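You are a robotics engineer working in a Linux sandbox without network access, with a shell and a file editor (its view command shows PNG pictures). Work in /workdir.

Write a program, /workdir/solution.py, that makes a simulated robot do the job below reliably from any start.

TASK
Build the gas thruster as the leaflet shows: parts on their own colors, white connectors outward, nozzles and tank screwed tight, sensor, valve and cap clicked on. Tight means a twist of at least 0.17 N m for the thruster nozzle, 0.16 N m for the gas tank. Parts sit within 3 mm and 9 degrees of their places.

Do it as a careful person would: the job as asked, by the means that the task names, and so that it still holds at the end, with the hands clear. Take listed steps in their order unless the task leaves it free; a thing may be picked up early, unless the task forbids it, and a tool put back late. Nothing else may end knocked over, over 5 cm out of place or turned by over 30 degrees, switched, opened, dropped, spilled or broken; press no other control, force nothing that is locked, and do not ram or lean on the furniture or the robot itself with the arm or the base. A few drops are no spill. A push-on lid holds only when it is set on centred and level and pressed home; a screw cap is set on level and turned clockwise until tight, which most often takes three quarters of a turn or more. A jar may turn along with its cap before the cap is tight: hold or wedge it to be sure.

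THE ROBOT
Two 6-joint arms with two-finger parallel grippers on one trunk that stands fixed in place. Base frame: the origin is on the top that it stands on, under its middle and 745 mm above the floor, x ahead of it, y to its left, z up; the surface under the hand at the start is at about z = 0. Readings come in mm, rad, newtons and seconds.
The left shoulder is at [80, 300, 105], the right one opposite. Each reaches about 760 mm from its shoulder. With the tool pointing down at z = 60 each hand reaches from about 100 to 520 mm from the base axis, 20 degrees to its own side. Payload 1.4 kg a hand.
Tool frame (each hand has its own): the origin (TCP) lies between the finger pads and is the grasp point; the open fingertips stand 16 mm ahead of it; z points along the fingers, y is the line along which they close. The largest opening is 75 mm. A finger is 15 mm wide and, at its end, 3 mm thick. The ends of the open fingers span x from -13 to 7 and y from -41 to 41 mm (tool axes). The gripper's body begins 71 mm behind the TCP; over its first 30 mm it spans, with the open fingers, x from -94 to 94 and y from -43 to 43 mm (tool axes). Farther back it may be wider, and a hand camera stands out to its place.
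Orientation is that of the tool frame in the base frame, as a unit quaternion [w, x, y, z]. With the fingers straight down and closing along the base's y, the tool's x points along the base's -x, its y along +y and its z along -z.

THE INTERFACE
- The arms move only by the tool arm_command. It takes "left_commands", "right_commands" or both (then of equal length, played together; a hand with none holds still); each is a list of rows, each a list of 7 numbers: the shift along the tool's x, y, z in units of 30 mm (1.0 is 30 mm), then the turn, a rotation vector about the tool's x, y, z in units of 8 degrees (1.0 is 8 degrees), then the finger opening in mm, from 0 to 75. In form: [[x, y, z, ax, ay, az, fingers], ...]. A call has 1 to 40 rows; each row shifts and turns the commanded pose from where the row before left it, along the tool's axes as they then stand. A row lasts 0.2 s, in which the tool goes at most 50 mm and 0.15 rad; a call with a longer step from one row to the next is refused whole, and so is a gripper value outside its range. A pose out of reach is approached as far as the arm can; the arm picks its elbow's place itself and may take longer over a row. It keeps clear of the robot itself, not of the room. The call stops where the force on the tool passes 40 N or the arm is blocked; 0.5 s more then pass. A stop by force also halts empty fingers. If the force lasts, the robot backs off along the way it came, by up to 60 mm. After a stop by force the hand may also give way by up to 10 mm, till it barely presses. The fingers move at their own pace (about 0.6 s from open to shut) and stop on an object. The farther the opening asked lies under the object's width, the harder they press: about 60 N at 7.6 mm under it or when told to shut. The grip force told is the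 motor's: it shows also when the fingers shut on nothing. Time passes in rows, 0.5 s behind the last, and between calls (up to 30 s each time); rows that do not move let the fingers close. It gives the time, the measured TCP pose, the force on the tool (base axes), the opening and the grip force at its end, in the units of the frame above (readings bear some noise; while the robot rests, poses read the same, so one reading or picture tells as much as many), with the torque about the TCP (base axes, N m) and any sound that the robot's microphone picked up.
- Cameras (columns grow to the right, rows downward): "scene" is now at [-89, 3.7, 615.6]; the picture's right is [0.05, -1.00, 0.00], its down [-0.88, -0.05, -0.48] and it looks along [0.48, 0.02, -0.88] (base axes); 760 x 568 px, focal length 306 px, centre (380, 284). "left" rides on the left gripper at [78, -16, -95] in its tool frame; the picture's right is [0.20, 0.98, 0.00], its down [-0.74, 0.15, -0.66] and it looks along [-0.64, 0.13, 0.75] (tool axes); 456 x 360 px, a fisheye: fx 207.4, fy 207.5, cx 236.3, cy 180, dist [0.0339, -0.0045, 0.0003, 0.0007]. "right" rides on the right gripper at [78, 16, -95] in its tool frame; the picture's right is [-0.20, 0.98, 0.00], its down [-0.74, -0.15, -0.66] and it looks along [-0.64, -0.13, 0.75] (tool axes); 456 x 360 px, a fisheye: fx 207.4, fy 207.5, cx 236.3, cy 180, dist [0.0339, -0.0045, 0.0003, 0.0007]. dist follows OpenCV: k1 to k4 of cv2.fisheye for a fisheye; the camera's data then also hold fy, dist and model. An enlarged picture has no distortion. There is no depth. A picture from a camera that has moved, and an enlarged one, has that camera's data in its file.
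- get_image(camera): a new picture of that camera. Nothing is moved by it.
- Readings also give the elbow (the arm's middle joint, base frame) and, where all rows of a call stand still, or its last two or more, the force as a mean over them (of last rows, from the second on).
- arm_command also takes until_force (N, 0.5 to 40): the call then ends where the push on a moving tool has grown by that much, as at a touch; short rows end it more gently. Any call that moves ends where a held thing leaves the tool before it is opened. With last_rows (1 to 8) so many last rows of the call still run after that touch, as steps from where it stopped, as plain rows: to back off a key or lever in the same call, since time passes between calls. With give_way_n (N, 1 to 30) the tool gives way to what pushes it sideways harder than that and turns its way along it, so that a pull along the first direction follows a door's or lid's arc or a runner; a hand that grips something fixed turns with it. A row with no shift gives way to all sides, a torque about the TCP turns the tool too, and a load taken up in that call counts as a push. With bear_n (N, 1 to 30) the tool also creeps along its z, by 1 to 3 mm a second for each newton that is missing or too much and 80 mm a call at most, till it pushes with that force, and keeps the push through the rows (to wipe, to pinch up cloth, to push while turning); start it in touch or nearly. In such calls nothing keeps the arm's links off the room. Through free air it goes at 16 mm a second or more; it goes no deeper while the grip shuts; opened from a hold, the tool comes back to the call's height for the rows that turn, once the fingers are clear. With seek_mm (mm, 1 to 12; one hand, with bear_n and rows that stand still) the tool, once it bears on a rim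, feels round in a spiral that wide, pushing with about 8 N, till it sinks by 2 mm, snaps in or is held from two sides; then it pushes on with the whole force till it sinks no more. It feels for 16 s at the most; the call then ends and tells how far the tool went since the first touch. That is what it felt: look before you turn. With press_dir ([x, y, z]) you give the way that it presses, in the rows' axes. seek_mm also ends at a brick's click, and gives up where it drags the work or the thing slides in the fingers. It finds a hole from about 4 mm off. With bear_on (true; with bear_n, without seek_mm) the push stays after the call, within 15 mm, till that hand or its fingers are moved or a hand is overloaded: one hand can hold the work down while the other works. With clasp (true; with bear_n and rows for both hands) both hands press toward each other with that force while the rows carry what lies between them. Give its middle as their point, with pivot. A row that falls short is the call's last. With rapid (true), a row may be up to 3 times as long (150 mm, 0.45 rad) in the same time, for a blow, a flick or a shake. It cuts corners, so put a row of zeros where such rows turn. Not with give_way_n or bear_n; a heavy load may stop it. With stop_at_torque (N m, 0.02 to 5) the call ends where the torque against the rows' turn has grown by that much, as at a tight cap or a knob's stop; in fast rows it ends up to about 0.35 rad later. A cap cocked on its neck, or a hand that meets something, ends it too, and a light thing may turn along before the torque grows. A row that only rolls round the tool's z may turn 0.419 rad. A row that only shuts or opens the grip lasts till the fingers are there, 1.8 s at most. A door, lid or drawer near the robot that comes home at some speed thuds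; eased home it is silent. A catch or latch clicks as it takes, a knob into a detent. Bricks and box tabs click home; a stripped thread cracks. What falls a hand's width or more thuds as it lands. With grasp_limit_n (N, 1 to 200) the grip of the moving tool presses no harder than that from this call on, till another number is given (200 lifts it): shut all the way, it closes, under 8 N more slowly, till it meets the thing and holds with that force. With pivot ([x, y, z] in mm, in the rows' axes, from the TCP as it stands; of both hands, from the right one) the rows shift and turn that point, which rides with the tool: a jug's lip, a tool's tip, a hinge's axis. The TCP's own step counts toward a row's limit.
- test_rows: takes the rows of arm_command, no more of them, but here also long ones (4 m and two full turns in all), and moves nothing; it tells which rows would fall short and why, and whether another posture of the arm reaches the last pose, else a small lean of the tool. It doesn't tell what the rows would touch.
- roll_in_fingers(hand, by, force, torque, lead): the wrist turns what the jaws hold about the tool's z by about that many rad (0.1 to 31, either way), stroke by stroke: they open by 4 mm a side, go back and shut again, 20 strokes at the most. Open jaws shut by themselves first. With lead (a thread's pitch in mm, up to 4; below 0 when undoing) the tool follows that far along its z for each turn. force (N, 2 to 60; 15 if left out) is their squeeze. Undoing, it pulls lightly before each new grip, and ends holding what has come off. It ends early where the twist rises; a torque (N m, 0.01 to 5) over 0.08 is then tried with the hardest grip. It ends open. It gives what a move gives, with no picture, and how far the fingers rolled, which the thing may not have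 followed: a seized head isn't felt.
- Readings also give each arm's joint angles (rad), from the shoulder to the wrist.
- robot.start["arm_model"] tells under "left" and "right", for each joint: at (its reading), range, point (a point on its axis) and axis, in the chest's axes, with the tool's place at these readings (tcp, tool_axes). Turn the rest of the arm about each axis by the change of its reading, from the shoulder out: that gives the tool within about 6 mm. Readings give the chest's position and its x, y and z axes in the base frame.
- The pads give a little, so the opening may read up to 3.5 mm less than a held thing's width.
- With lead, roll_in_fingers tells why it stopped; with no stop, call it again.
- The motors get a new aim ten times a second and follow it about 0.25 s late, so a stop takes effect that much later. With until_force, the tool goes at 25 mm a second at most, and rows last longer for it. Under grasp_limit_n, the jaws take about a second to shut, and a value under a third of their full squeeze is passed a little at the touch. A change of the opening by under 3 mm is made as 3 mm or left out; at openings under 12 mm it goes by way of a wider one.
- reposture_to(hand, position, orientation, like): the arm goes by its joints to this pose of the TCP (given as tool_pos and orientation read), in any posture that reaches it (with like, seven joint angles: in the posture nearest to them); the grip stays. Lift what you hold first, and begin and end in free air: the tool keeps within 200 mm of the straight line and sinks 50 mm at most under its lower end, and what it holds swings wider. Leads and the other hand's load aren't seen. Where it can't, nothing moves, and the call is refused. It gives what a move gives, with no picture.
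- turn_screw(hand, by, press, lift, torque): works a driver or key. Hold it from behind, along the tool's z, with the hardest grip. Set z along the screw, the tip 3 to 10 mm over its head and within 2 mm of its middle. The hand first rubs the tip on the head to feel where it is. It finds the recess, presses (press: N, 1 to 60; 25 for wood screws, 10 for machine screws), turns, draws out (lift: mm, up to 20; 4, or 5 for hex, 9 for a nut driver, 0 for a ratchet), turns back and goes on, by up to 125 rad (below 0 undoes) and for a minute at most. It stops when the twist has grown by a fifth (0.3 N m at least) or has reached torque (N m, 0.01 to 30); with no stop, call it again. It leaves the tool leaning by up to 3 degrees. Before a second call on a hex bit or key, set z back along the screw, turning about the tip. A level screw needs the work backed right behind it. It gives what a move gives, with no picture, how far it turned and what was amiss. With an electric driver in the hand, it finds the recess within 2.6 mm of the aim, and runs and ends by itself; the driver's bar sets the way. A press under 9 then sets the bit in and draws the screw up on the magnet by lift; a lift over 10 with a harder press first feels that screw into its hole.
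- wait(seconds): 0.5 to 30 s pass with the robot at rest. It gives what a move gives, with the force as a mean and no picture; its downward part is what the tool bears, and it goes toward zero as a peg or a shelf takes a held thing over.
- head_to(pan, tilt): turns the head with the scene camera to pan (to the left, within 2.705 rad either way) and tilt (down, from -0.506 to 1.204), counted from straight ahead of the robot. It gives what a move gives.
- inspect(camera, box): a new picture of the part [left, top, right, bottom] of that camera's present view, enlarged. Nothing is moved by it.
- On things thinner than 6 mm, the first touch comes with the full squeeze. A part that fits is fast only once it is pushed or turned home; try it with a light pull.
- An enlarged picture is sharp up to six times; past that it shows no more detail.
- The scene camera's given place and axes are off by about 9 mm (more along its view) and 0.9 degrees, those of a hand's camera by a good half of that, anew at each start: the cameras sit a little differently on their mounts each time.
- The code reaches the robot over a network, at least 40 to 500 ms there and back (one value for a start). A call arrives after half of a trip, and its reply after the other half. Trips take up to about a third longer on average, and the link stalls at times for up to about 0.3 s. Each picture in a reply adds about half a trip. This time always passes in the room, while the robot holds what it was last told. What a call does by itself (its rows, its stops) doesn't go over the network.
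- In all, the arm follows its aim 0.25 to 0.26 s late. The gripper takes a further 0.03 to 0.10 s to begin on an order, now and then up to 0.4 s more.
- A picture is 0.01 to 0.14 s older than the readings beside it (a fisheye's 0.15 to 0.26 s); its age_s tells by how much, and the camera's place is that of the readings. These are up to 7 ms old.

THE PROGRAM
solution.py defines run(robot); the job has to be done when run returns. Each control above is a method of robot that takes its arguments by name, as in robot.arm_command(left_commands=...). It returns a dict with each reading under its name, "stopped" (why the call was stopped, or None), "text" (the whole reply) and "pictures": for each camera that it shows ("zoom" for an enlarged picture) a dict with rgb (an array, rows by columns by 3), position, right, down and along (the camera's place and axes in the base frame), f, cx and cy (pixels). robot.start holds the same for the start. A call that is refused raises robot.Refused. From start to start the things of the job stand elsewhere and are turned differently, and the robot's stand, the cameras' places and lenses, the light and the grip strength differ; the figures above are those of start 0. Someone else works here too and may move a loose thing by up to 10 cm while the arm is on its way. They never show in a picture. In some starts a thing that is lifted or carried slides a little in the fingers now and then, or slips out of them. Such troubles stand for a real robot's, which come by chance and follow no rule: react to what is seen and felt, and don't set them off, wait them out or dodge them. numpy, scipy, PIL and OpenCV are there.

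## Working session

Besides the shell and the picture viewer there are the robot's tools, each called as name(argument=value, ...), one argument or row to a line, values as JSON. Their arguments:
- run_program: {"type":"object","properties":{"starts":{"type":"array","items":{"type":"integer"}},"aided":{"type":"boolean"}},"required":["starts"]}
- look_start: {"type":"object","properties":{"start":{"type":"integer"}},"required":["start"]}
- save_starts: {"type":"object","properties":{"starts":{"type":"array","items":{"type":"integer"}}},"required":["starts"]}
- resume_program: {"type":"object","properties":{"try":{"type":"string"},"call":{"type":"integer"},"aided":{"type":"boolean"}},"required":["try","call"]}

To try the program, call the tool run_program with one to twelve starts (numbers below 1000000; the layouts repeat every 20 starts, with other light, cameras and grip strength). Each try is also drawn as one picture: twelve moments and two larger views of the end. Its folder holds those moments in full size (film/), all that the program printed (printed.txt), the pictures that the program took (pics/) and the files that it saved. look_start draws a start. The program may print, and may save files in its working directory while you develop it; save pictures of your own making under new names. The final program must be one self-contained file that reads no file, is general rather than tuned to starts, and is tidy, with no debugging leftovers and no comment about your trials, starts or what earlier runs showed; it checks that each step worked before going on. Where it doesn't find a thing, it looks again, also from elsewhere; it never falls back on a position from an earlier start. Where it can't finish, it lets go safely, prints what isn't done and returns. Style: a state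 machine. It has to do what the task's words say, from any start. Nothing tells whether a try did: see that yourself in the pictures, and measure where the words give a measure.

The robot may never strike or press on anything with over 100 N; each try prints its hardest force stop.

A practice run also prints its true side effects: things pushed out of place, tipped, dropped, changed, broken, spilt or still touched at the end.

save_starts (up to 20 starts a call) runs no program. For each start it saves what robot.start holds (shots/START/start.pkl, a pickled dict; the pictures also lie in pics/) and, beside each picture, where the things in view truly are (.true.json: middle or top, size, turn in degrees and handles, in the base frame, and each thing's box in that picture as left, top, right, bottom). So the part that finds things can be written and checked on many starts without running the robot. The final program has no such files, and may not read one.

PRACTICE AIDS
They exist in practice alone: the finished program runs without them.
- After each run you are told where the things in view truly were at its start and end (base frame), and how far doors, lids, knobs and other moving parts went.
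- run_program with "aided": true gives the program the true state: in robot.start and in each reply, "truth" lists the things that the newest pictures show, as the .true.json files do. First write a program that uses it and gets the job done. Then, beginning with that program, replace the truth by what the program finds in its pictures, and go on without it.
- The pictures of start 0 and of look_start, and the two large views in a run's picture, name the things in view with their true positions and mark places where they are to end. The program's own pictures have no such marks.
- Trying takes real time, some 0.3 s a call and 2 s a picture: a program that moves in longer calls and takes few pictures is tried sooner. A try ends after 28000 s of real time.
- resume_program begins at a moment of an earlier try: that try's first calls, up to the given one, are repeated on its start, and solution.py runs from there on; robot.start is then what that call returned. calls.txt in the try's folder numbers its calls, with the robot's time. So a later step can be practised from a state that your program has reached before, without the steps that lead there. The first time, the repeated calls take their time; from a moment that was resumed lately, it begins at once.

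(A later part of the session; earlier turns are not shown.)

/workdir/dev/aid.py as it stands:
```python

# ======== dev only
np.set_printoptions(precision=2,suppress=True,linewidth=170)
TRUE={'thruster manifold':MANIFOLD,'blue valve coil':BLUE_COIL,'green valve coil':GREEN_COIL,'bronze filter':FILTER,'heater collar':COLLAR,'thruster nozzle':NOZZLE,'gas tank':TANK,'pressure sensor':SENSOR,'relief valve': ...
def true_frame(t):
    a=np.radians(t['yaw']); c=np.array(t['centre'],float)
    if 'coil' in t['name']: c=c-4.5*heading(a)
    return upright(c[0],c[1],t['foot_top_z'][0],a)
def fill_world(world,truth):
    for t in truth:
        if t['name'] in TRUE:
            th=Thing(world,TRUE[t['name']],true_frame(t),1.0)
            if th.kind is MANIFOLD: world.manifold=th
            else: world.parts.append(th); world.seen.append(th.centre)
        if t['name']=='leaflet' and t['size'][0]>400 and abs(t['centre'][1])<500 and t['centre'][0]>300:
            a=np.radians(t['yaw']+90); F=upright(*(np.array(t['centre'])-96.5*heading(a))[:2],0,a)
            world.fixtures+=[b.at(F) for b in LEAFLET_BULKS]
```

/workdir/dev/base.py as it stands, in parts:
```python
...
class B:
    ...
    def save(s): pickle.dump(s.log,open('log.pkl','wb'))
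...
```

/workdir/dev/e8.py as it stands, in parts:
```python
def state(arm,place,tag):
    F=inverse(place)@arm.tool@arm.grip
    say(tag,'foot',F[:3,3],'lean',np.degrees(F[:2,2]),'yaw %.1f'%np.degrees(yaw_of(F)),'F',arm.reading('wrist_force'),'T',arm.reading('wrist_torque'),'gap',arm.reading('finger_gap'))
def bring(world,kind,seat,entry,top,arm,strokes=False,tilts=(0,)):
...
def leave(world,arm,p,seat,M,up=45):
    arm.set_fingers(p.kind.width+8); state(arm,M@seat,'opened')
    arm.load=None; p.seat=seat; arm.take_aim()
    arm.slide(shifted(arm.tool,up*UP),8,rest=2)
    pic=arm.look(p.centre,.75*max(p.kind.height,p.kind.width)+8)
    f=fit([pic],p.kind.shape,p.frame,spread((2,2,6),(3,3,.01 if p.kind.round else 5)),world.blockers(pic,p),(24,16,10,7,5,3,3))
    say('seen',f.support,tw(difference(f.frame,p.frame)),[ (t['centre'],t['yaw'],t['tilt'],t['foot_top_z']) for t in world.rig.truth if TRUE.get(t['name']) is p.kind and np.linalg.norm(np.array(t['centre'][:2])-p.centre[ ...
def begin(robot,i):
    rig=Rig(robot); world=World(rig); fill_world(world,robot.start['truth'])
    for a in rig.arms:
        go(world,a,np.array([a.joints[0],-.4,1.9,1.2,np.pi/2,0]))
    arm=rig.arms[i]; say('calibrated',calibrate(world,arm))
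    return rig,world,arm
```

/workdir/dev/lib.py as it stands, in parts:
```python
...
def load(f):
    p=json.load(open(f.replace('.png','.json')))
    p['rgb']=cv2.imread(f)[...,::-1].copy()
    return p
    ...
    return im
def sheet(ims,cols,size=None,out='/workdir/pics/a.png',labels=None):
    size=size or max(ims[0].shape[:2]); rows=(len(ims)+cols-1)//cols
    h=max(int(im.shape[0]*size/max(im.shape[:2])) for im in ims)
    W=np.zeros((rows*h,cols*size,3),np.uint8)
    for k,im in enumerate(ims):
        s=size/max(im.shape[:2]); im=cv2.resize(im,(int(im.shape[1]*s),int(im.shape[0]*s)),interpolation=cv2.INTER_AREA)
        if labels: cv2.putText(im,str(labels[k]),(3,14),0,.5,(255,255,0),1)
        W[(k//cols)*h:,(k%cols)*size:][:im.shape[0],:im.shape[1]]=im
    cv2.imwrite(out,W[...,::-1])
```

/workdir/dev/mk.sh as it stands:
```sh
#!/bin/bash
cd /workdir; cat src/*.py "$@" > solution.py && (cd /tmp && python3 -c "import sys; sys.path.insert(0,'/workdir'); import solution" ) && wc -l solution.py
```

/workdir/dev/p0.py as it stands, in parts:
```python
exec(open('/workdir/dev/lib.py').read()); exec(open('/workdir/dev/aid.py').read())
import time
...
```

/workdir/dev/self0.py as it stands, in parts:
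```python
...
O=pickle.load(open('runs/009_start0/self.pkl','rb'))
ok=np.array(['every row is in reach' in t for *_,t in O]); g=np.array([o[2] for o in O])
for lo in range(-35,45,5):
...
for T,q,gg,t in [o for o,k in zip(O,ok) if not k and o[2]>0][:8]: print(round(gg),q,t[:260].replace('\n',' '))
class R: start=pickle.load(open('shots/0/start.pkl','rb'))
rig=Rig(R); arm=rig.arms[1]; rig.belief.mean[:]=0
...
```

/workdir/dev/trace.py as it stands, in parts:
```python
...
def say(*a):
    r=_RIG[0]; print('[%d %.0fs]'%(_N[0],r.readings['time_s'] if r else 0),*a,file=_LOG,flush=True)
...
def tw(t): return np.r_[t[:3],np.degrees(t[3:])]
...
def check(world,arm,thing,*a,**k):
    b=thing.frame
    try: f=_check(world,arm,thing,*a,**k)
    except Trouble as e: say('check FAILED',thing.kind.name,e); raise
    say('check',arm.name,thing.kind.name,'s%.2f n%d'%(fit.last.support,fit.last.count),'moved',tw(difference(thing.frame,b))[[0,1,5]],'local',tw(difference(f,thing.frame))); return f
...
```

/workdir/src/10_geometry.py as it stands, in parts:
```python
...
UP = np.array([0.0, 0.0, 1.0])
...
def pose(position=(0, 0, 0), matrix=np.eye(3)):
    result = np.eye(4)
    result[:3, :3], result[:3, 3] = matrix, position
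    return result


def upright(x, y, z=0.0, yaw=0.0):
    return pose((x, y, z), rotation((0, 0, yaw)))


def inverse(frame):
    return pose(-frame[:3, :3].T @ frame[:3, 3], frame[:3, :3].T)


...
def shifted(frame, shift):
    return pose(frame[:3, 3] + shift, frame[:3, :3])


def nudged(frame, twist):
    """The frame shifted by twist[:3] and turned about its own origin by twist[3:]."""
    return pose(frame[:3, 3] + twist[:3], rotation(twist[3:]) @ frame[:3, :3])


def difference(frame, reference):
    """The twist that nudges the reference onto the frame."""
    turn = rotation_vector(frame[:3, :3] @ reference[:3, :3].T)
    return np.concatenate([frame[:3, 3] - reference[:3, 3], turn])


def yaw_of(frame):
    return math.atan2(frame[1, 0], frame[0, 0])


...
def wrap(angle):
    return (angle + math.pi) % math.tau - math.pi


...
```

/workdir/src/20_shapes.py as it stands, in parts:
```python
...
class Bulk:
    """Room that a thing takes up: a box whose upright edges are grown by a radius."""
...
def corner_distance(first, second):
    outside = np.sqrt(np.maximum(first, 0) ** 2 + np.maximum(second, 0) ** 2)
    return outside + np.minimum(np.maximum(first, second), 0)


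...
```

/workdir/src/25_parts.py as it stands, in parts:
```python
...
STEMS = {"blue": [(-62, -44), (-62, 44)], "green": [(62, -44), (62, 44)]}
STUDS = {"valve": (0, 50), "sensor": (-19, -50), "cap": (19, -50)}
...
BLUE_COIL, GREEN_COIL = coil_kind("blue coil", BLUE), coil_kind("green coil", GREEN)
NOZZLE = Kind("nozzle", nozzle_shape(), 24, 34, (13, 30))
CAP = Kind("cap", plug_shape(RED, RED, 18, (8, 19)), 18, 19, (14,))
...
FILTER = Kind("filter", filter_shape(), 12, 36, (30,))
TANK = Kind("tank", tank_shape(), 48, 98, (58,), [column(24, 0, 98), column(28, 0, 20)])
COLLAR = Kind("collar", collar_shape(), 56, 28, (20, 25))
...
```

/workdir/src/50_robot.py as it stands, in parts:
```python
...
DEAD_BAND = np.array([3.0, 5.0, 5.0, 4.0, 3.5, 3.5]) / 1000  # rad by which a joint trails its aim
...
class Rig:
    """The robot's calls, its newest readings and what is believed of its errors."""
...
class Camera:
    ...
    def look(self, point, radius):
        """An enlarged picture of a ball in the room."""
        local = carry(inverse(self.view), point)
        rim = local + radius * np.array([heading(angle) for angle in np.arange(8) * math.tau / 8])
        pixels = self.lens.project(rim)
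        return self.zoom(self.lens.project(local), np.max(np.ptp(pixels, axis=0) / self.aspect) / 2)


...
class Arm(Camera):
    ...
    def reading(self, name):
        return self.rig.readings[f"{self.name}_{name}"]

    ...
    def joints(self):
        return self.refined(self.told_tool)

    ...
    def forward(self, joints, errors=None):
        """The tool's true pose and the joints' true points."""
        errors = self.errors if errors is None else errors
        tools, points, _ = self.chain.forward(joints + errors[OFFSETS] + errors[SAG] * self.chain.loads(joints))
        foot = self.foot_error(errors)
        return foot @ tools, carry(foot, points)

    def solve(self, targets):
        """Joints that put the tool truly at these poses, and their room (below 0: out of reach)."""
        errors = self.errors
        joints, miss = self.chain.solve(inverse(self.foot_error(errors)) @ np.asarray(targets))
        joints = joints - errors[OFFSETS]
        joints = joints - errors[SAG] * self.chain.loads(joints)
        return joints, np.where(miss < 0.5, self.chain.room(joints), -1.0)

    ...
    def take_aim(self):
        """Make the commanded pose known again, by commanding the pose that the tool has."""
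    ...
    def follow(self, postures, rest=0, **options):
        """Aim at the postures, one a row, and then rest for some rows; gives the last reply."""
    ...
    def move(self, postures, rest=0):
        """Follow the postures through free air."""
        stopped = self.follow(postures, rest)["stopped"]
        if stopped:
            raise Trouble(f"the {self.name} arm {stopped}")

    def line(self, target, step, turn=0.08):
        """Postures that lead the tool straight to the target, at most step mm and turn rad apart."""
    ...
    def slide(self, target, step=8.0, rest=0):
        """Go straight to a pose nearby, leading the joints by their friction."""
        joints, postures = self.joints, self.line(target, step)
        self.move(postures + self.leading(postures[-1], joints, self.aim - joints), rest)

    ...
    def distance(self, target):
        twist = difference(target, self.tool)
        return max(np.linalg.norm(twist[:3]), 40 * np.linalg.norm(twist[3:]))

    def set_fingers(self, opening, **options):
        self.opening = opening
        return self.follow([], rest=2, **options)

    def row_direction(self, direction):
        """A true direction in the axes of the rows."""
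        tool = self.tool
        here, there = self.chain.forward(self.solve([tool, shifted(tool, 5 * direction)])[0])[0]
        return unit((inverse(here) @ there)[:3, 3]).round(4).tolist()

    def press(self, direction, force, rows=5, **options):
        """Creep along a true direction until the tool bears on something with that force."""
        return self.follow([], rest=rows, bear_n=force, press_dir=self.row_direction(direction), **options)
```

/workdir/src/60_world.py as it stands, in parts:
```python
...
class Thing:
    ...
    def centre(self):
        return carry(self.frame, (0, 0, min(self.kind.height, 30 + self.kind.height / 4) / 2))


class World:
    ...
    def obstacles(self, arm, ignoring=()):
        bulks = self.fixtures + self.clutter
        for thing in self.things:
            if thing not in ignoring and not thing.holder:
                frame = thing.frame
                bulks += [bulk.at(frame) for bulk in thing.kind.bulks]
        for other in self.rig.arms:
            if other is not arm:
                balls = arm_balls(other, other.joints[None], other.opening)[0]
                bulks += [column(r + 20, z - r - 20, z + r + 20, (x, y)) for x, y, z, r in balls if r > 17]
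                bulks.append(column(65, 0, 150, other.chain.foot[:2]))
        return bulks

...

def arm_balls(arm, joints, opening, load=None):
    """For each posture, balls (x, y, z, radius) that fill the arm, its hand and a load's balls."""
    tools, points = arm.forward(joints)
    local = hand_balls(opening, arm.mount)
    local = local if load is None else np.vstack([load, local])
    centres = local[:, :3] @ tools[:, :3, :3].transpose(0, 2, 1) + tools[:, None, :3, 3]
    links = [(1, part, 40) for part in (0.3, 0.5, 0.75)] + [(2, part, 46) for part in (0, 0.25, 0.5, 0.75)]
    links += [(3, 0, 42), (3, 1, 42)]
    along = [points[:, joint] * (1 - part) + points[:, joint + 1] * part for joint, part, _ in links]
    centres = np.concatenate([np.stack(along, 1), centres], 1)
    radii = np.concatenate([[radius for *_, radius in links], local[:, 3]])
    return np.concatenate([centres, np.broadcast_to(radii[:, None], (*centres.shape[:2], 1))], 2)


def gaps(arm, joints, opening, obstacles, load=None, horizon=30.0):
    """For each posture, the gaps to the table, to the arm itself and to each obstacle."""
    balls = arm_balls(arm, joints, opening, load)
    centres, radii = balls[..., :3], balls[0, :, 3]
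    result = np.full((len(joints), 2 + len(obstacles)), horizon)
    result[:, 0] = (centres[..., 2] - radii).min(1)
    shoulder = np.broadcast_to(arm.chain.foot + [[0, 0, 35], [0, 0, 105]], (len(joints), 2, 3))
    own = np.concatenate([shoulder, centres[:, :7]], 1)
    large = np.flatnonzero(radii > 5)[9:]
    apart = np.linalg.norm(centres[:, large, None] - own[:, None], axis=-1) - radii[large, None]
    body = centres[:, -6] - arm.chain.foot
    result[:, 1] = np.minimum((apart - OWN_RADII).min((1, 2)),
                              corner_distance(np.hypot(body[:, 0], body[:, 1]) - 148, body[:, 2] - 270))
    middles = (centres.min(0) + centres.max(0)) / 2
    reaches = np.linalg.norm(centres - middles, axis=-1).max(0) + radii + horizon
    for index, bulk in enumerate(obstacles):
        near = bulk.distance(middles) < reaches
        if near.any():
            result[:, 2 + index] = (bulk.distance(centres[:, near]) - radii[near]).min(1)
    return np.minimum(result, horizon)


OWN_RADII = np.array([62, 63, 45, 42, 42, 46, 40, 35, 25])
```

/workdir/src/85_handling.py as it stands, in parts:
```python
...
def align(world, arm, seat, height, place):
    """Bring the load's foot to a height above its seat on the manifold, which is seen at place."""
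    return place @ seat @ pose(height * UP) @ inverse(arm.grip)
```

```bash
cd /workdir; cat > dev/self1.py <<'E'
exec(open('/workdir/dev/lib.py').read())
O,qo,t0=pickle.load(open('runs/013_start0/self.pkl','rb'))
ok=np.array(['every row is in reach' in t for *_,t in O]); G=np.array([o[2] for o in O])
pole=G[:,2:4].min(1); other=G[:,4:].min(1)
print('pole'); 
for lo in range(-10,90,10):
    k=(pole>=lo)&(pole<lo+10)&(other>pole+30); k2=(other>=lo)&(other<lo+10)&(pole>other+30); print(lo,k.sum(),ok[k].sum(),'  other',k2.sum(),ok[k2].sum())
class R: start=pickle.load(open('shots/0/start.pkl','rb'))
rig=Rig(R); arm=rig.arms[0]; rig.belief.mean[:]=0
n=0
for i in np.argsort(-G[:,2:].min(1)):
    T,q,g,t=O[i]
    if not ok[i] and n<32:
        n+=1; b=arm_balls(arm,q[None],30)[0]
        print(round(pole[i]),round(other[i]),'tcp',T[:3,3].round(),'cam',b[-1,:3].round(),'body',b[-6,:3].round(),q,t[t.find('short'):][:90].replace('\n',' '))
E
python3 dev/self1.py
```

```text
pole
-10 20 0   other 4 2
0 26 1   other 13 8
10 24 2   other 10 10
20 19 2   other 8 6
30 21 6   other 10 10
40 21 5   other 9 9
50 19 12   other 9 9
60 14 10   other 8 8
70 20 12   other 5 5
80 18 15   other 5 5
87 150 tcp [-88. 157.  93.] cam [-29. 166. 216.] body [-159.  168.  193.] [ 2.63  0.06  1.97  1.32  1.73 -0.65] short: row 1 (row 1: the arm would meet the robot's body; short by 199.0 mm and 1.361 rad;
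87 150 tcp [ -6. 163.  35.] cam [-92. 180. 139.] body [ 35. 146. 150.] [ 1.73 -0.41  2.51  1.04  1.57  1.34] short: row 1 (row 1: the arm would meet the robot's body; short by 22.0 mm and 0.052 rad; 
82 150 tcp [ 29. 149.  34.] cam [134. 187. 112.] body [ 16. 147. 157.] [ 1.77 -0.46  2.52  0.98  1.33 -1.17] short: row 1 (row 1: the arm would meet the robot's body; short by 10.0 mm and 0.07 rad; n
79 150 tcp [66. -9. 31.] cam [ 54. 101. 109.] body [ 66. -22. 154.] [ 1.55  0.13  2.05  0.7   1.55 -0.06] short: row 1 (row 1: the arm would meet the robot's body; short by 40.0 mm and 0.122 rad; 
77 150 tcp [64. 22. 70.] cam [ 25. 144. 116.] body [ 61.  41. 191.] [ 1.59 -0.26  2.31  0.57  1.67  0.17] short: row 1 (row 1: the arm would meet the robot's body; short by 13.0 mm and 0.052 rad; 
76 150 tcp [48. 94. 59.] cam [ 19. 146. 181.] body [ 63.  24. 158.] [1.55 0.19 1.96 1.25 1.52 0.18] short: row 1 (row 1: the arm would meet the robot's body; short by 27.0 mm and 0.052 rad; 
73 127 tcp [61. 33. 37.] cam [ 14.  68. 159.] body [103. -26. 137.] [1.42 0.4  1.78 1.2  1.45 0.46] short: row 1 (row 1: the arm would meet the robot's body; short by 40.0 mm and 0.07 rad; n
71 150 tcp [ 28. 102.  41.] cam [-11. 146. 163.] body [ 58.  36. 140.] [1.56 0.17 2.07 1.15 1.47 0.4 ] short: row 1 (row 1: the arm would meet the robot's body; short by 39.0 mm and 0.052 rad; 
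71 150 tcp [90. 93. 33.] cam [124. 174. 137.] body [ 65.  57. 148.] [ 1.55 -0.04  2.24  0.94  1.57 -0.62] short: row 1 (row 1: the arm would meet the robot's body; short by 30.0 mm and 0.192 rad; 
71 150 tcp [-29. 162.  98.] cam [ 26. 182. 220.] body [-101.  158.  197.] [ 2.46 -0.1   2.1   1.35  1.72 -0.62] short: row 1 (row 1: the arm would meet the robot's body; short by 109.0 mm and 0.785 rad;
70 150 tcp [51. 43. 68.] cam [ 15. 173.  81.] body [ 44.  93. 181.] [ 1.69 -0.58  2.61  0.34  1.76  0.19] short: row 1 (row 1: the arm would meet the robot's body; short by 17.0 mm and 0.087 rad; 
77 70 tcp [90. -4. 32.] cam [ 91.  55. 154.] body [ 67. -73. 131.] [ 1.56  0.57  1.54  1.28  1.65 -0.32] short: row 1 (row 1: the arm would meet the robot's body; short by 16.0 mm and 0.087 rad; 
69 150 tcp [19. 91. 53.] cam [-64. 122. 156.] body [ 56.  68. 168.] [ 1.59 -0.11  2.22  1.03  1.57  1.03] short: row 1 (row 1: the arm would meet the robot's body; short by 29.0 mm and 0.07 rad; n
62 150 tcp [-35. 130.  21.] cam [ 35.  77. 124.] body [-64. 164. 136.] [ 2.31 -0.26  2.47  0.93  1.57 -1.69] short: row 1 (row 1: the arm would meet the robot's body; short by 133.0 mm and 1.326 rad;
62 150 tcp [-110.  148.   43.] cam [-204.  235.   90.] body [-122.  163.  165.] [ 2.61 -0.08  2.23  1.07  2.09  1.74] short: row 1 (row 1: the arm would meet the robot's body; short by 136.0 mm and 0.209 rad;
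61 150 tcp [-23. 153.  68.] cam [ 65. 152. 171.] body [-66. 162. 183.] [ 2.31 -0.31  2.32  1.14  1.57 -1.05] short: row 1 (row 1: the arm would meet the robot's body; short by 88.0 mm and 0.733 rad; 
58 126 tcp [55. 11. 22.] cam [ 58.  99. 125.] body [ 45. -31. 137.] [ 1.62  0.3   1.9   0.94  1.57 -0.19] short: row 1 (row 1: the arm would meet the robot's body; short by 54.0 mm and 0.192 rad; 
56 107 tcp [ 33. -72.  45.] cam [123.  19.  92.] body [ 48. -60. 167.] [ 1.55  0.24  1.9   0.68  1.15 -0.88] short: row 1 (row 1: the arm would meet the robot's body; short by 42.0 mm and 0.279 rad; 
55 150 tcp [-37. 165.  46.] cam [ 42. 204. 150.] body [-80. 155. 161.] [ 2.34 -0.22  2.34  1.02  1.57 -0.56] short: row 1 (row 1: the arm would meet the robot's body; short by 102.0 mm and 0.611 rad;
53 150 tcp [-50. 156.  58.] cam [ 59. 130. 135.] body [-61. 160. 180.] [ 2.22 -0.35  2.36  1.07  1.32 -1.31] short: row 1 (row 1: the arm would meet the robot's body; short by 107.0 mm and 0.873 rad;
50 121 tcp [ 88. -34.  78.] cam [173. -10. 182.] body [ 44. -37. 193.] [ 1.62  0.27  1.71  1.17  1.57 -1.45] short: row 1 (row 1: the arm would meet the robot's body; short by 29.0 mm and 0.384 rad; 
50 79 tcp [ 93. -23.  63.] cam [123.  28. 185.] body [ 39. -71. 162.] [ 1.65  0.51  1.51  1.32  1.75 -0.75] short: row 1 (row 1: the arm would meet the robot's body; short by 13.0 mm and 0.122 rad; 
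50 123 tcp [64.  2. 29.] cam [ 95.  84. 133.] body [ 40. -35. 144.] [ 1.63  0.3   1.86  0.98  1.57 -0.51] short: row 1 (row 1: the arm would meet the robot's body; short by 41.0 mm and 0.244 rad; 
50 150 tcp [ -4. 125.  29.] cam [ 75.  86. 133.] body [-39. 152. 144.] [ 2.16 -0.3   2.47  0.98  1.57 -1.64] short: row 1 (row 1: the arm would meet the robot's body; short by 102.0 mm and 1.065 rad;
49 83 tcp [ 51. -74.  71.] cam [163. -67. 149.] body [ 39. -73. 194.] [ 1.59  0.41  1.52  1.23  1.31 -1.64] short: row 1 (row 1: the arm would meet the robot's body; short by 28.0 mm and 0.314 rad; 
49 150 tcp [-0. 76. 26.] cam [ 43. 204.  39.] body [ 22. 121. 139.] [ 1.72 -0.65  2.81  0.22  1.36 -0.22] short: row 1 (row 1: the arm would meet the robot's body; short by 34.0 mm and 0.157 rad; 
49 142 tcp [ 39. -15.  82.] cam [ 53.  95. 160.] body [ 35. -27. 204.] [ 1.64  0.11  1.87  0.91  1.51 -0.22] short: row 1 (row 1: the arm would meet the robot's body; short by 39.0 mm and 0.192 rad; 
49 150 tcp [39. 94. 95.] cam [147. 122. 173.] body [ 26.  93. 217.] [ 1.67 -0.26  2.15  1.2   1.31 -1.37] short: row 1 (row 1: the arm would meet the robot's body; short by 15.0 mm and 0.157 rad; 
49 150 tcp [19. -4. 57.] cam [154.   9.  70.] body [ 70.  -5. 170.] [ 1.42  0.25  1.89  1.18  0.8  -1.83] short: row 1 (row 1: the arm would meet the robot's body; short by 21.0 mm and 0.209 rad; 
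48 126 tcp [ 65. -33.  38.] cam [166.  15. 115.] body [ 53. -36. 160.] [ 1.55  0.26  1.86  0.95  1.32 -1.3 ] short: row 1 (row 1: the arm would meet the robot's body; short by 37.0 mm and 0.367 rad; 
48 150 tcp [75. 79. 95.] cam [156. 111. 198.] body [ 31.  71. 210.] [ 1.7  -0.15  2.09  1.21  1.57 -1.28] short: row 1 (row 1: the arm would meet the robot's body; short by 6.0 mm and 0.07 rad; no
46 150 tcp [-57. 121. 119.] cam [  1. 133. 241.] body [-129.  129.  218.] [ 2.44  0.03  1.9   1.4   1.76 -0.79] short: row 1 (row 1: the arm would meet the robot's body; short by 161.0 mm and 1.239 rad;
```

```bash
cd /workdir; cat > dev/self2.py <<'E'
exec(open('/workdir/dev/lib.py').read())
O,qo,t0=pickle.load(open('runs/013_start0/self.pkl','rb'))
ok=np.array(['every row is in reach' in t for *_,t in O]); G=np.array([o[2] for o in O])
class R: start=pickle.load(open('shots/0/start.pkl','rb'))
rig=Rig(R); arm=rig.arms[0]; rig.belief.mean[:]=0
Q=np.array([o[1] for o in O]); B=arm_balls(arm,Q,30); T=np.array([o[0] for o in O])
keep=(G[:,4:].min(1)>15)&(G[:,1]>6)
from collections import Counter
print(Counter(t[t.find('row 1:'):].split(';')[0] for *_,t in O))
P={'tcp':T[:,:3,3],'body':B[:,-6,:3],'wrist':B[:,8,:3],'j4':B[:,7,:3],'cam':B[:,-1,:3]}
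import PIL.Image, PIL.ImageDraw
im=PIL.Image.new('RGB',(1500,1000),'white'); d=PIL.ImageDraw.Draw(im)
for n,(k,p) in enumerate(P.items()):
    ox,oy=(n%3)*500+200,(n//3)*500+250; d.text((ox-190,oy-240),k,fill='black'); d.line([ox-200,oy,ox+290,oy],fill='gray'); d.line([ox,oy-240,ox,oy+240],fill='gray')
    for a,o in zip(p[keep],ok[keep]): d.ellipse([ox+a[0]-3,oy-a[1]-3,ox+a[0]+3,oy-a[1]+3],fill='green' if o else 'red')
im.save('pics/a.png')
best=[]
for x0 in range(-140,40,10):
  for hy in (0,30,60,100):
    for top in (100,150,200,300,900):
        bulk=Bulk(pose((x0,0,top/2)),np.array([0,hy,top/2]))
        for nm,sel in (('all',slice(None)),('arm',slice(0,9)),('arm+body',[*range(9),-6,-5])):
            g=(bulk.distance(B[:,sel,:3])-B[:,sel,3]).min(1)
            th=np.sort(g[keep]); e=[((g[keep]>t)!=ok[keep]).sum() for t in th]; best.append((min(e),x0,hy,top,nm,th[np.argmin(e)].round(),g[keep&~ok].max().round()))
print(keep.sum(),*sorted(best)[:8],sep='\n')
E
python3 dev/self2.py
```

```text
Counter({'h': 170, "row 1: the arm would meet the robot's body": 156, 'row 1: the arm would meet the other arm': 4})
302
(np.int64(39), -120, 0, 100, 'arm+body', np.float64(171.0), np.float64(236.0))
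(np.int64(39), -110, 0, 100, 'arm+body', np.float64(165.0), np.float64(229.0))
(np.int64(40), -100, 0, 150, 'arm+body', np.float64(136.0), np.float64(190.0))
(np.int64(40), -90, 0, 150, 'arm+body', np.float64(131.0), np.float64(183.0))
(np.int64(41), -130, 0, 100, 'arm+body', np.float64(178.0), np.float64(244.0))
(np.int64(41), -130, 0, 150, 'all', np.float64(121.0), np.float64(162.0))
(np.int64(41), -130, 0, 150, 'arm+body', np.float64(165.0), np.float64(217.0))
(np.int64(41), -120, 0, 150, 'all', np.float64(114.0), np.float64(153.0))
```

View /workdir/pics/a.png

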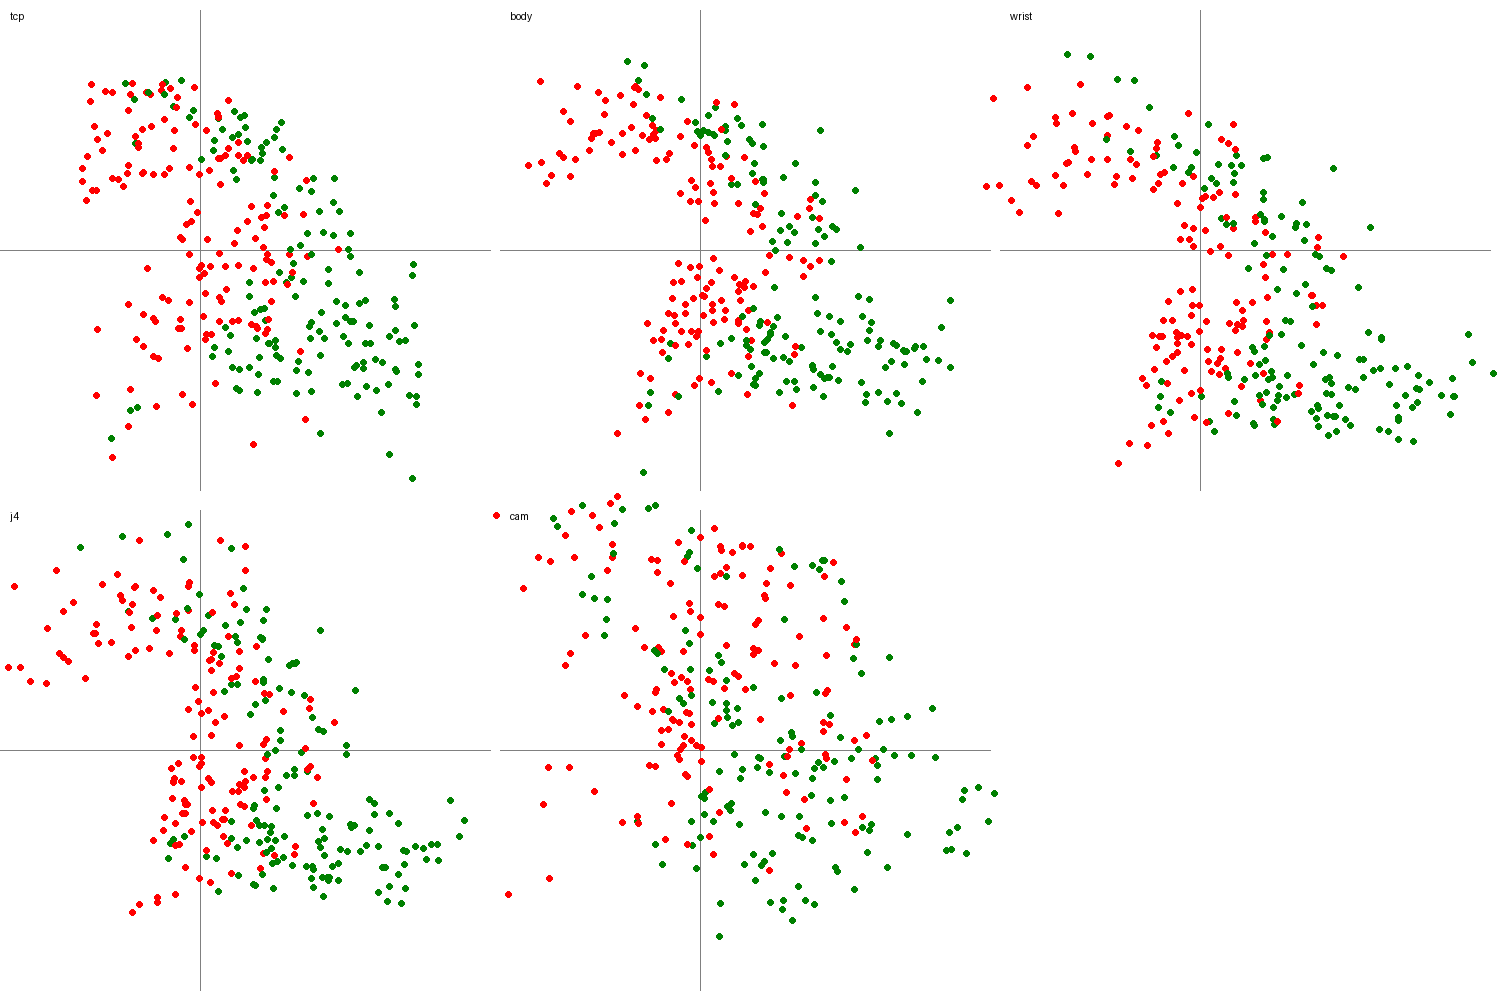

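```bash
cd /workdir; cat > dev/self3.py <<'E'
exec(open('/workdir/dev/lib.py').read())
import re
from scipy.optimize import differential_evolution
O,qo,t0=pickle.load(open('runs/013_start0/self.pkl','rb'))
print(O[[i for i,o in enumerate(O) if 'body' in o[3]][0]][3][:700])
class R: start=pickle.load(open('shots/0/start.pkl','rb'))
rig=Rig(R); arm=rig.arms[0]; rig.belief.mean[:]=0
OK=[];BAD=[]
for T,q,g,t in O:
    if 'every row is in reach' in t: OK.append(T)
    elif 'body' in t and g[1]>6:
        BAD.append([nudged(t0,difference(T,t0)*f) for f in np.linspace(.3,1,15)])
OK=np.array(OK); BAD=np.array(BAD)
def dist(T,p):
    x0,z0,x1,z1,bx,bz0,bz1,hy=p
    pts=np.array([[x0+(x1-x0)*f,0,z0+(z1-z0)*f] for f in np.linspace(0,1,6)])
    W=np.einsum('...ij,kj->...ki',T[...,:3,:3],pts)+T[...,None,:3,3]
    d=np.stack([W[...,0]-bx,np.maximum(abs(W[...,1])-hy,0),W[...,2]-np.clip(W[...,2],bz0,max(bz0,bz1))],-1)
    return np.linalg.norm(d,axis=-1).min(-1)
def cost(p):
    a=dist(OK,p[:-1]); b=dist(BAD,p[:-1]).min(1)
    return np.sqrt(np.maximum(p[-1]-a,0)).sum()+np.sqrt(np.maximum(b-p[-1],0)).sum()
for seed in range(2):
    r=differential_evolution(cost,[(-80,40),(-100,20),(-80,40),(-220,-20),(-150,60),(-100,200),(0,600),(0,100),(30,260)],seed=seed,maxiter=150,popsize=12,tol=1e-3,polish=False)
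    p=r.x; a=dist(OK,p[:-1]); b=dist(BAD,p[:-1]).min(1); print(r.fun,p.round(),(a<p[-1]).sum(),(b>p[-1]).sum(),np.sort(b)[-8:].round(),np.sort(a)[:8].round())
E
python3 dev/self3.py
```

```text
left hand would fall short: row 1 (row 1: the arm would meet the robot's body; short by 96.0 mm and 0.262 rad; no clear posture reaches the last pose from here)
81.09299132608209 [-38. -54.  17. -76. -45.  23. 107.   1. 121.] 9 13 [129. 139. 150. 156. 167. 167. 172. 205.] [105. 108. 110. 110. 112. 116. 116. 118.]
80.22822128180135 [-39. -56.  19. -80. -44.  49. 113.   6. 115.] 8 14 [126. 133. 143. 152. 160. 162. 164. 198.] [ 99. 102. 104. 105. 106. 108. 111. 115.]
```

```bash
cd /workdir; cat > dev/self4.py <<'E'
src=open('/workdir/dev/self3.py').read().split('for seed')[0]; exec(src)
p=np.array([-38,-54,17,-76,-45,23,107,1,121.])
bad=[o for o in O if 'body' in o[3] and o[2][1]>6]
b=dist(BAD,p[:-1]).min(1)
for o,x in sorted(zip(bad,b),key=lambda z:-z[1])[:16]:
    T,q,g,t=o; B=arm_balls(arm,q[None],30)[0]
    print(round(x),'own',round(g[1]),'pole',round(g[2:4].min()),'oth',round(g[4:].min()),'tcp',T[:3,3].round(),'cam',B[-1,:3].round(),'body',B[-6,:3].round(),'j4',B[7,:3].round(),t[t.find('short by'):][:32])
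E
python3 dev/self4.py; python3 - <<'E'
import json,numpy as np
for s in range(20):
    T=json.load(open(f'/workdir/shots/{s}/pics/000_scene.true.json'))['things']
    print(s,[(t['name'][-8:],t['centre'][:2]) for t in T if np.hypot(t['centre'][0]+45,t['centre'][1])<190])
E
```

```text
left hand would fall short: row 1 (row 1: the arm would meet the robot's body; short by 96.0 mm and 0.262 rad; no clear posture reaches the last pose from here)
205 own 85 pole 96 oth 1 tcp [ 134. -223.   67.] cam [  55. -113.   79.] body [ 111. -179.  179.] j4 [ 90. -97. 270.] short by 12.0 mm and 0.035 rad; 
172 own 73 pole 80 oth 22 tcp [ 106. -170.   64.] cam [  9. -86. 110.] body [  93. -155.  185.] j4 [  75. -105.  297.] short by 11.0 mm and 0.035 rad; 
168 own 77 pole 78 oth 3 tcp [  50. -181.   53.] cam [ 76. -56.  99.] body [  57. -163.  174.] j4 [  65. -104.  284.] short by 14.0 mm and 0.052 rad; 
167 own 53 pole 73 oth -5 tcp [  99. -169.   34.] cam [ -29. -173.   81.] body [  80. -167.  156.] j4 [  54. -160.  274.] short by 24.0 mm and 0.105 rad; 
157 own 8 pole 87 oth 150 tcp [ -6. 163.  35.] cam [-92. 180. 139.] body [ 35. 146. 150.] j4 [ 35. 146. 276.] short by 22.0 mm and 0.052 rad; 
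150 own 89 pole 59 oth 23 tcp [  53. -194.   45.] cam [ 19. -63.  57.] body [  47. -144.  157.] j4 [ 45. -56. 246.] short by 31.0 mm and 0.105 rad; 
139 own 11 pole 82 oth 150 tcp [ 29. 149.  34.] cam [134. 187. 112.] body [ 16. 147. 157.] j4 [ 31. 157. 280.] short by 10.0 mm and 0.07 rad; n
129 own 51 pole 77 oth 70 tcp [90. -4. 32.] cam [ 91.  55. 154.] body [ 67. -73. 131.] j4 [  63. -104.  253.] short by 16.0 mm and 0.087 rad; 
128 own 61 pole 71 oth 150 tcp [90. 93. 33.] cam [124. 174. 137.] body [ 65.  57. 148.] j4 [ 65.  57. 273.] short by 30.0 mm and 0.192 rad; 
127 own 49 pole 18 oth 150 tcp [-67. 166. 121.] cam [-82. 253. 225.] body [-69. 122. 236.] j4 [-69. 122. 361.] short by 111.0 mm and 0.175 rad;
127 own 51 pole 19 oth 141 tcp [ 68.  -5. 113.] cam [-20.   1. 217.] body [110. -16. 228.] j4 [110. -16. 354.] short by 7.0 mm and 0.035 rad; n
122 own 41 pole 22 oth 150 tcp [ 18. 136.  96.] cam [ 82. 197. 199.] body [-20. 113. 211.] j4 [-20. 113. 336.] short by 30.0 mm and 0.209 rad; 
121 own 58 pole -6 oth 23 tcp [ -72. -177.   22.] cam [  13. -104.   99.] body [ -83. -183.  144.] j4 [ -67. -163.  266.] short by 13.0 mm and 0.052 rad; 
121 own 44 pole 26 oth 150 tcp [-61. 106. 118.] cam [-176.  161.  164.] body [-77. 117. 239.] j4 [-103.  126.  357.] short by 80.0 mm and 0.209 rad; 
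121 own 57 pole 37 oth 150 tcp [-38. 159.  29.] cam [-87. 193. 151.] body [  6. 102. 129.] j4 [ 12.  80. 251.] short by 81.0 mm and 0.087 rad; 
121 own 61 pole 41 oth 150 tcp [-92. 116. 124.] cam [-129.  239.  170.] body [-95. 136. 245.] j4 [-83. 175. 360.] short by 120.0 mm and 0.244 rad;
0 []
1 []
2 []
3 []
4 []
5 [('lve coil', [-28.0, 98.0])]
6 []
7 [('r collar', [111.0, -36.0])]
8 []
9 [('lve coil', [70.0, -109.0]), ('r nozzle', [114.0, -64.0])]
10 [('lve coil', [92.0, -77.0]), ('r collar', [8.0, -120.0]), ('gas tank', [117.0, 23.0])]
11 [('e filter', [61.0, -119.0])]
12 []
13 []
14 [('e sensor', [106.0, -80.0])]
15 []
16 []
17 []
18 []
19 [('e filter', [107.0, -53.0]), ('ef valve', [78.0, -128.0])]
```

```bash
cd /workdir; python3 - <<'E'
s=open('src/60_world.py').read()
s=s.replace('''    balls = arm_balls(arm, joints, opening, load)
    centres''','''    tools, points = arm.forward(joints)
    balls = arm_balls(arm, tools, points, opening, load)
    centres''')
s=s.replace('''def arm_balls(arm, joints, opening, load=None):
    """For each posture, balls (x, y, z, radius) that fill the arm, its hand and a load's balls."""
    tools, points = arm.forward(joints)
''','''def arm_balls(arm, tools, points, opening, load=None):
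    """For each posture, balls (x, y, z, radius) that fill the arm, its hand and a load's balls."""
''')
s=s.replace("arm_balls(other, other.joints[None], other.opening)[0]","arm_balls(other, *other.forward(other.joints[None]), other.opening)[0]")
s=s.replace('''    result[:, 1] = np.minimum((apart - OWN_RADII).min((1, 2)),
                              corner_distance(np.hypot(body[:, 0], body[:, 1]) - 148, body[:, 2] - 270))
''','''    palm = (tools @ PALM.T)[:, :3].transpose(0, 2, 1) - TRUNK
    palm[..., 2] = np.maximum(palm[..., 2], 0)
    result[:, 1] = np.min([(apart - OWN_RADII).min((1, 2)), np.linalg.norm(palm, axis=-1).min(1) - 126,
                           corner_distance(np.hypot(body[:, 0], body[:, 1]) - 148, body[:, 2] - 270)], 0)
''')
s=s.replace('''OWN_RADII = np.array([62, 63, 45, 42, 42, 46, 40, 35, 25])
''','''OWN_RADII = np.array([62, 63, 45, 42, 42, 46, 40, 35, 25])
PALM = np.array([[-38, 0, -54, 1], [17, 0, -76, 1]])  # points of the tool that the robot keeps off its trunk
TRUNK = np.array([-45, 0, 107])
''')
open('src/60_world.py','w').write(s)
s=open('src/25_parts.py').read()
s=s.replace('24, 34, (13, 30))','24, 34, (15, 30))')
open('src/25_parts.py','w').write(s)
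E
python3 dev/p0.py 2>&1 | cut -c1-200
```

```text
0 2.6s 4 l0(2) l0(2) l0(2) l12(3) l0/150(4) l0/135(4) r0/150(4) l12/135(5) r0(3) l0(2) l0(2) l0(2) l12/150(3) l0(2)
      pick l0 l0 l24 r0 l0 r0 l0 l0 r0 r0 r0 l12 l0 r0
1 2.8s 2 r0(2) r0(2) r0(2) r0(2) r0/150(4) r0/150(4) r12/150(5) r0/150(4) r0(3) r0(2) r0(2) r0(2) r0/150(3) r0(2)
      pick r-12 r0 r0 r0 r0 r0 r24 l0 r0 r0 r24 l0 r0 r0
2 3.1s 4 l0(2) l0(2) l0(2) l0(2) l0/150(4) l0/150(4) r0/150(4) r0/150(4) r0(3) l0(2) l0(2) l0(2) l0/150(2) l0(2)
      pick l12 l0 l0 l0 l0 r0 l12 l0 l0 l0 r24 l0 l0 l0
3 3.4s 2 r0(2) r12(3) r0(2) r0(2) r0/150(4) r0/135(4) r0/150(4) r0/150(4) r0(3) r0(2) r0(4) r0(2) r0/150(2) r0(2)
      pick r-34 r0 r24 r0 r0 r12 l0 r0 r12 r12 l0 r0 r0
4 3.8s 4 r0(2) r0(2) r0(2) r0(2) r-12/150(5) r0/150(4) r0/150(4) r0/150(4) r0(5) r0(2) r0(2) r0(2) r0/150(2) r0(2)
      pick r0 r0 r12 r0 r0 r44 r0 r0 l12 r50 r12 r0 r0 r0
5 3.4s 4 r0(2) r0(2) r0(2) r0(2) r0/150(4) r0/150(4) r0/150(4) r0/150(4) r0(3) r0(3) r0(2) r0(2) r0/150(2) r0(2)
      pick NONE:blue coil r0 r24 r0 r0 r36 r12 r0 r0 r0 r12 r12 l0 r0
6 3.8s 4 l0(2) l0(2) l0(2) l0(2) r0/150(4) l0/150(4) l0/150(4) l0/150(4) l0(3) l0(2) r0(2) l0(2) l0/150(2) l0(2)
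      pick l0 l0 l44 r0 l0 r0 l0 l0 l0 l0 r12 l0 r0
7 4.2s 4 l0(2) l0(2) l12(3) l0(2) l0/150(4) l0/135(4) l12/135(5) l0/150(4) l0(3) l0(2) l0(2) l0(2) l0/150(3) l0(2)
      pick l0 l0 l0 l0 l0 r0 l0 l0 l0 l0 l24 l12 l0 l0
8 3.2s 4 r0(2) r0(2) r0(2) r0(2) r0/150(4) r0/150(4) r0/150(4) r0/150(4) r0(3) r0(2) r0(3) r0(2) r0/150(2) r0(2)
      pick l0 r0 r12 r12 r0 r44 r0 r0 r12 r0 r24 r0 l0 r0
9 5.0s 4 r0(2) r0(2) r0(2) r0(2) r0/150(4) r0/150(4) r0/150(4) r12/135(5) r0(4) r0(2) r0(2) r0(2) r0/150(3) r0(3)
      pick r0 l12 r0 r12 r0 r12 l0 r0 r24 r36 r50(4) r0 r0 r24
10 3.9s 4 l0(2) l0(2) l-12(4) l0(2) l0/150(4) l0/135(4) l-12/60(8) l0/150(4) l0(3) l0(2) l0(4) l0(2) l0/150(2) l0(2)
      pick l50(4) l0 l0 r0 l0 r0 l12 l0 r0 r0 l12 l12 l36 l0
11 2.4s 4 r0(2) r0(2) r0(2) r0(2) r0/150(4) r0/150(4) r0/150(4) r0/150(4) r0(3) r0(2) r0(2) r0(2) r0/150(3) r12(3)
      pick r0 r-12 r12 r0 r0 r12 l0 r12 r12 r0 r44 l0 l0 r0
12 2.3s 4 l0(2) l0(2) l0(2) l0(2) l0/135(4) l0/150(4) l0/150(4) l0/150(4) l0(3) l0(2) l0(4) l0(2) l0/150(3) l0(2)
      pick l44 l0 r0 r0 l0 l0 l0 l0 r0 r0 r0 l0 l0 l12
13 2.4s 4 r0(2) r0(2) r24(5) r12(4) r0/135(4) r0/150(4) r24/90(8) r12/90(8) r0(4) r0(2) r0(3) r0(2) r12/105(4) r12(3)
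      pick r0 r0 r24 NONE:green coil l0 NONE:collar r0 r0 r0 r12 r44 r0 r12 r0
14 2.6s 4 r0(2) r0(2) r0(2) r0(2) r0/150(4) r0/150(4) r0/150(4) r0/135(4) r0(3) r0(2) r0(2) r0(2) r0/150(3) r0(2)
      pick l0 r12 r0 r12 r0 r12 l0 r0 r0 r0 r36 r0 r0 l0
15 2.5s 4 r0(2) r0(2) r0(2) r12(3) r0/135(4) r0/150(4) r0/135(4) r0/150(4) r0(4) r0(2) r0(2) r0(2) r0/150(2) r0(2)
      pick r0 r0 r44(5) r12 r0 r36 l0 r0 r0 r0 r12 r0 l12 r36
16 2.6s 4 r0(2) r12(3) r0(2) r0(2) r0/150(4) r12/120(5) r0/135(4) r0/150(4) r0(3) r0(2) l12(4) r0(2) r12/150(3) r0(2)
      pick r12 l0 r36 r36 r0 r-12 r0 r0 r0 r0 r24 r0 l0
17 2.2s 4 r0(2) r12(4) r0(2) r0(2) r0/150(4) r12/105(7) r0/150(4) r12/150(5) r0(3) r0(3) r0(3) r0(2) r12/135(4) r12(3)
      pick r0 r-12 r36 r36 l0 r12 l-12 r0 r24 r50(4) r0 r0 r0 r36
18 2.1s 4 r12(3) r24(5) r0(2) r0(2) r12/105(6) r24/90(8) r0/150(4) r12/150(5) r0(3) r0(3) r0(4) r0(2) r12/90(5) r24(5)
      pick r24 r0 r0 r36(5) r0 r24 r0 l0 r0 r0 r50(6) r12 r0 r36
19 1.9s 4 r0(2) r0(2) r12(3) r0(2) r0/150(4) r0/150(4) r12/135(5) r0/135(4) r0(3) r0(2) r0(2) r0(2) r12/150(3) r0(2)
      pick r0 r0 r0 r0 r0 r24 r24 r0 r44 r12 l0 r0 r44
```

```bash
cd /workdir; cat > dev/e12.py <<'E'
def about(point,angle): return pose(point)@upright(0,0,0,angle)@pose(-point)
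def turn(arm,point,angle,step=.12,**o):
    if not arm.aim_known: arm.take_aim()
    tool=arm.tool; n=math.ceil(abs(angle)/step)
    P,room=arm.solve([about(point,-angle*k/n)@tool for k in range(n+1)])
    return arm.follow(P[1:]+DEAD_BAND*np.clip(np.diff(P,axis=0)/.002,-1,1),**o)
def dither(arm,target,bias=0):
    q=arm.solve([target])[0][0]+bias
    arm.move([q+a*DEAD_BAND for a in np.repeat([2.2,-1.9,1.6,-1.3,1.0,-.7,0],1)],rest=1)
    return q-arm.joints
def dither2(arm,target,bias=0):
    q=arm.solve([target])[0][0]+bias
    arm.move([q+a*DEAD_BAND for a in np.repeat([2.0,-1.65,1.3,-1.0,.7,0],2)],rest=0)
    return q-arm.joints
def truth(world,arm,p):
    pic=arm.look(p.centre,.75*max(p.kind.height,p.kind.width)+4)
    say('   truth',[ (t['name'][-8:],t['centre'],t['yaw'],t['tilt'],t['foot_top_z']) for t in world.rig.truth if t['name']=='thruster manifold' or TRUE.get(t['name']) is p.kind and np.linalg.norm(np.array(t['centre'][:2])-p.centre[:2])<25])
def insert(world,arm,S,goal,rows):
    for k in range(4):
        arm.press(-UP,5,rows=rows,**({'seek_mm':4} if k%2 else {})); state(arm,S,'pressed')
        if (inverse(S)@arm.tool@arm.grip)[2,3]<goal: break
def screw_test(world,arm,p,seat,M,b,strokes,pitch):
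    rig=world.rig; total=0; S=M@seat; w=p.kind.width
    start=arm.tool; g=arm.grip; ang=min(b.stroke,np.radians(150))
    for k in range(strokes):
        y0=yaw_of(arm.tool@arm.grip); t0=rig.readings['time_s']
        o=dict(bear_n=5,press_dir=arm.row_direction(-UP)) if k==0 else {}
        r=turn(arm,S[:3,3],ang,stop_at_torque=.15,**o)
        d=(y0-yaw_of(arm.tool@arm.grip)+.2)%math.tau-.2; total+=d
        state(arm,S,'turn %.0f'%np.degrees(total))
        if r['stopped']:
            truth(world,arm,p)
            for j in range(10):
                y0=yaw_of(arm.tool@arm.grip); r=turn(arm,S[:3,3],.025,.025,rest=2); total+=wrap(y0-yaw_of(arm.tool@arm.grip)); state(arm,S,'fine %.1f'%np.degrees(total))
                if j%3==0: truth(world,arm,p)
                if j==3 and abs(arm.reading('wrist_torque')[2])<.15: break
            else: return
        arm.set_fingers(w+8); arm.load=None; p.seat=seat
        if not arm.aim_known: arm.take_aim()
        T=shifted(start,-pitch*total/math.tau*UP)
        P=arm.solve([about(S[:3,3],-a)@T for a in np.linspace(d,0,max(2,math.ceil(d/.13)+1))])[0]
        arm.move(P[1:]+DEAD_BAND*np.clip(np.diff(P,axis=0)/.002,-1,1),rest=1)
        if k%2: truth(world,arm,p)
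        state2=tw(difference(arm.tool,T)); arm.set_fingers(0); arm.load=p; p.seat=None; say('    regrip',state2,tw(difference(arm.tool,T))[:3],arm.reading('finger_gap'),'%.1fs'%(rig.readings['time_s']-t0))
def run(robot):
    m=[t for t in robot.start['truth'] if t['name']=='thruster manifold'][0]
    rig,world,arm=begin(robot,int(m['centre'][1]<0))
    for x,y in STEMS['blue']+STEMS['green']:
        r=bring(world,BLUE_COIL if x<0 else GREEN_COIL,upright(x,y,14,0 if x>0 else np.pi),42,33,arm,tilts=(0,12))
        if not r: continue
        p,seat,M,b=r
        T=align(world,arm,seat,38,M)
        for f in(dither,dither2,dither,dither2):
            arm.slide(shifted(T,np.random.uniform(-3,3,3)*(1,1,0)+3*UP)); e=f(arm,T); say(f.__name__,e*1e3,tw(difference(arm.tool,T)))
            e=f(arm,T,e); say('   again',e*1e3,tw(difference(arm.tool,T)))
        arm.slide(align(world,arm,seat,34,M),2,rest=1); state(arm,M@seat,'down')
        insert(world,arm,M@seat,1.5,12)
        leave(world,arm,p,seat,M)
        r=bring(world,NOZZLE,upright(x,y,38),20,9,arm,True,tilts=(0,12))
        if not r: break
        p,seat,M,b=r
        insert(world,arm,M@seat,5.5,5)
        screw_test(world,arm,p,seat,M,b,16,1)
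        leave(world,arm,p,seat,M)
        break
    check(world,arm,world.manifold,25,1)
    r=bring(world,CAP,upright(*STUDS['cap'],14),20,10,arm,tilts=(0,12))
    if r:
        p,seat,M,b=r
        for f in(5,16,22,28): arm.press(-UP,f,rows=8); state(arm,M@seat,'pressed %d'%f)
        leave(world,arm,p,seat,M)
    r=bring(world,FILTER,upright(0,0,14),24,14,arm,tilts=(0,12))
    if r:
        p,seat,M,b=r
        insert(world,arm,M@seat,1.5,8)
        leave(world,arm,p,seat,M)
    r=bring(world,TANK,upright(0,0,14),45,36,arm,True,tilts=(0,12,24))
    if r:
        p,seat,M,b=r
        insert(world,arm,M@seat,9,14)
        screw_test(world,arm,p,seat,M,b,16,1.5)
        leave(world,arm,p,seat,M,60)
        check(world,arm,world.manifold,25,1)
        r=bring(world,COLLAR,upright(0,0,34),86,78,arm,tilts=(0,12,24,-12))
        if r:
            p,seat,M,b=r
            insert(world,arm,M@seat,1.5,25)
            leave(world,arm,p,seat,M,90)
E
dev/mk.sh dev/aid.py dev/trace.py dev/e8.py dev/e12.py
```

```text
1558 solution.py
```

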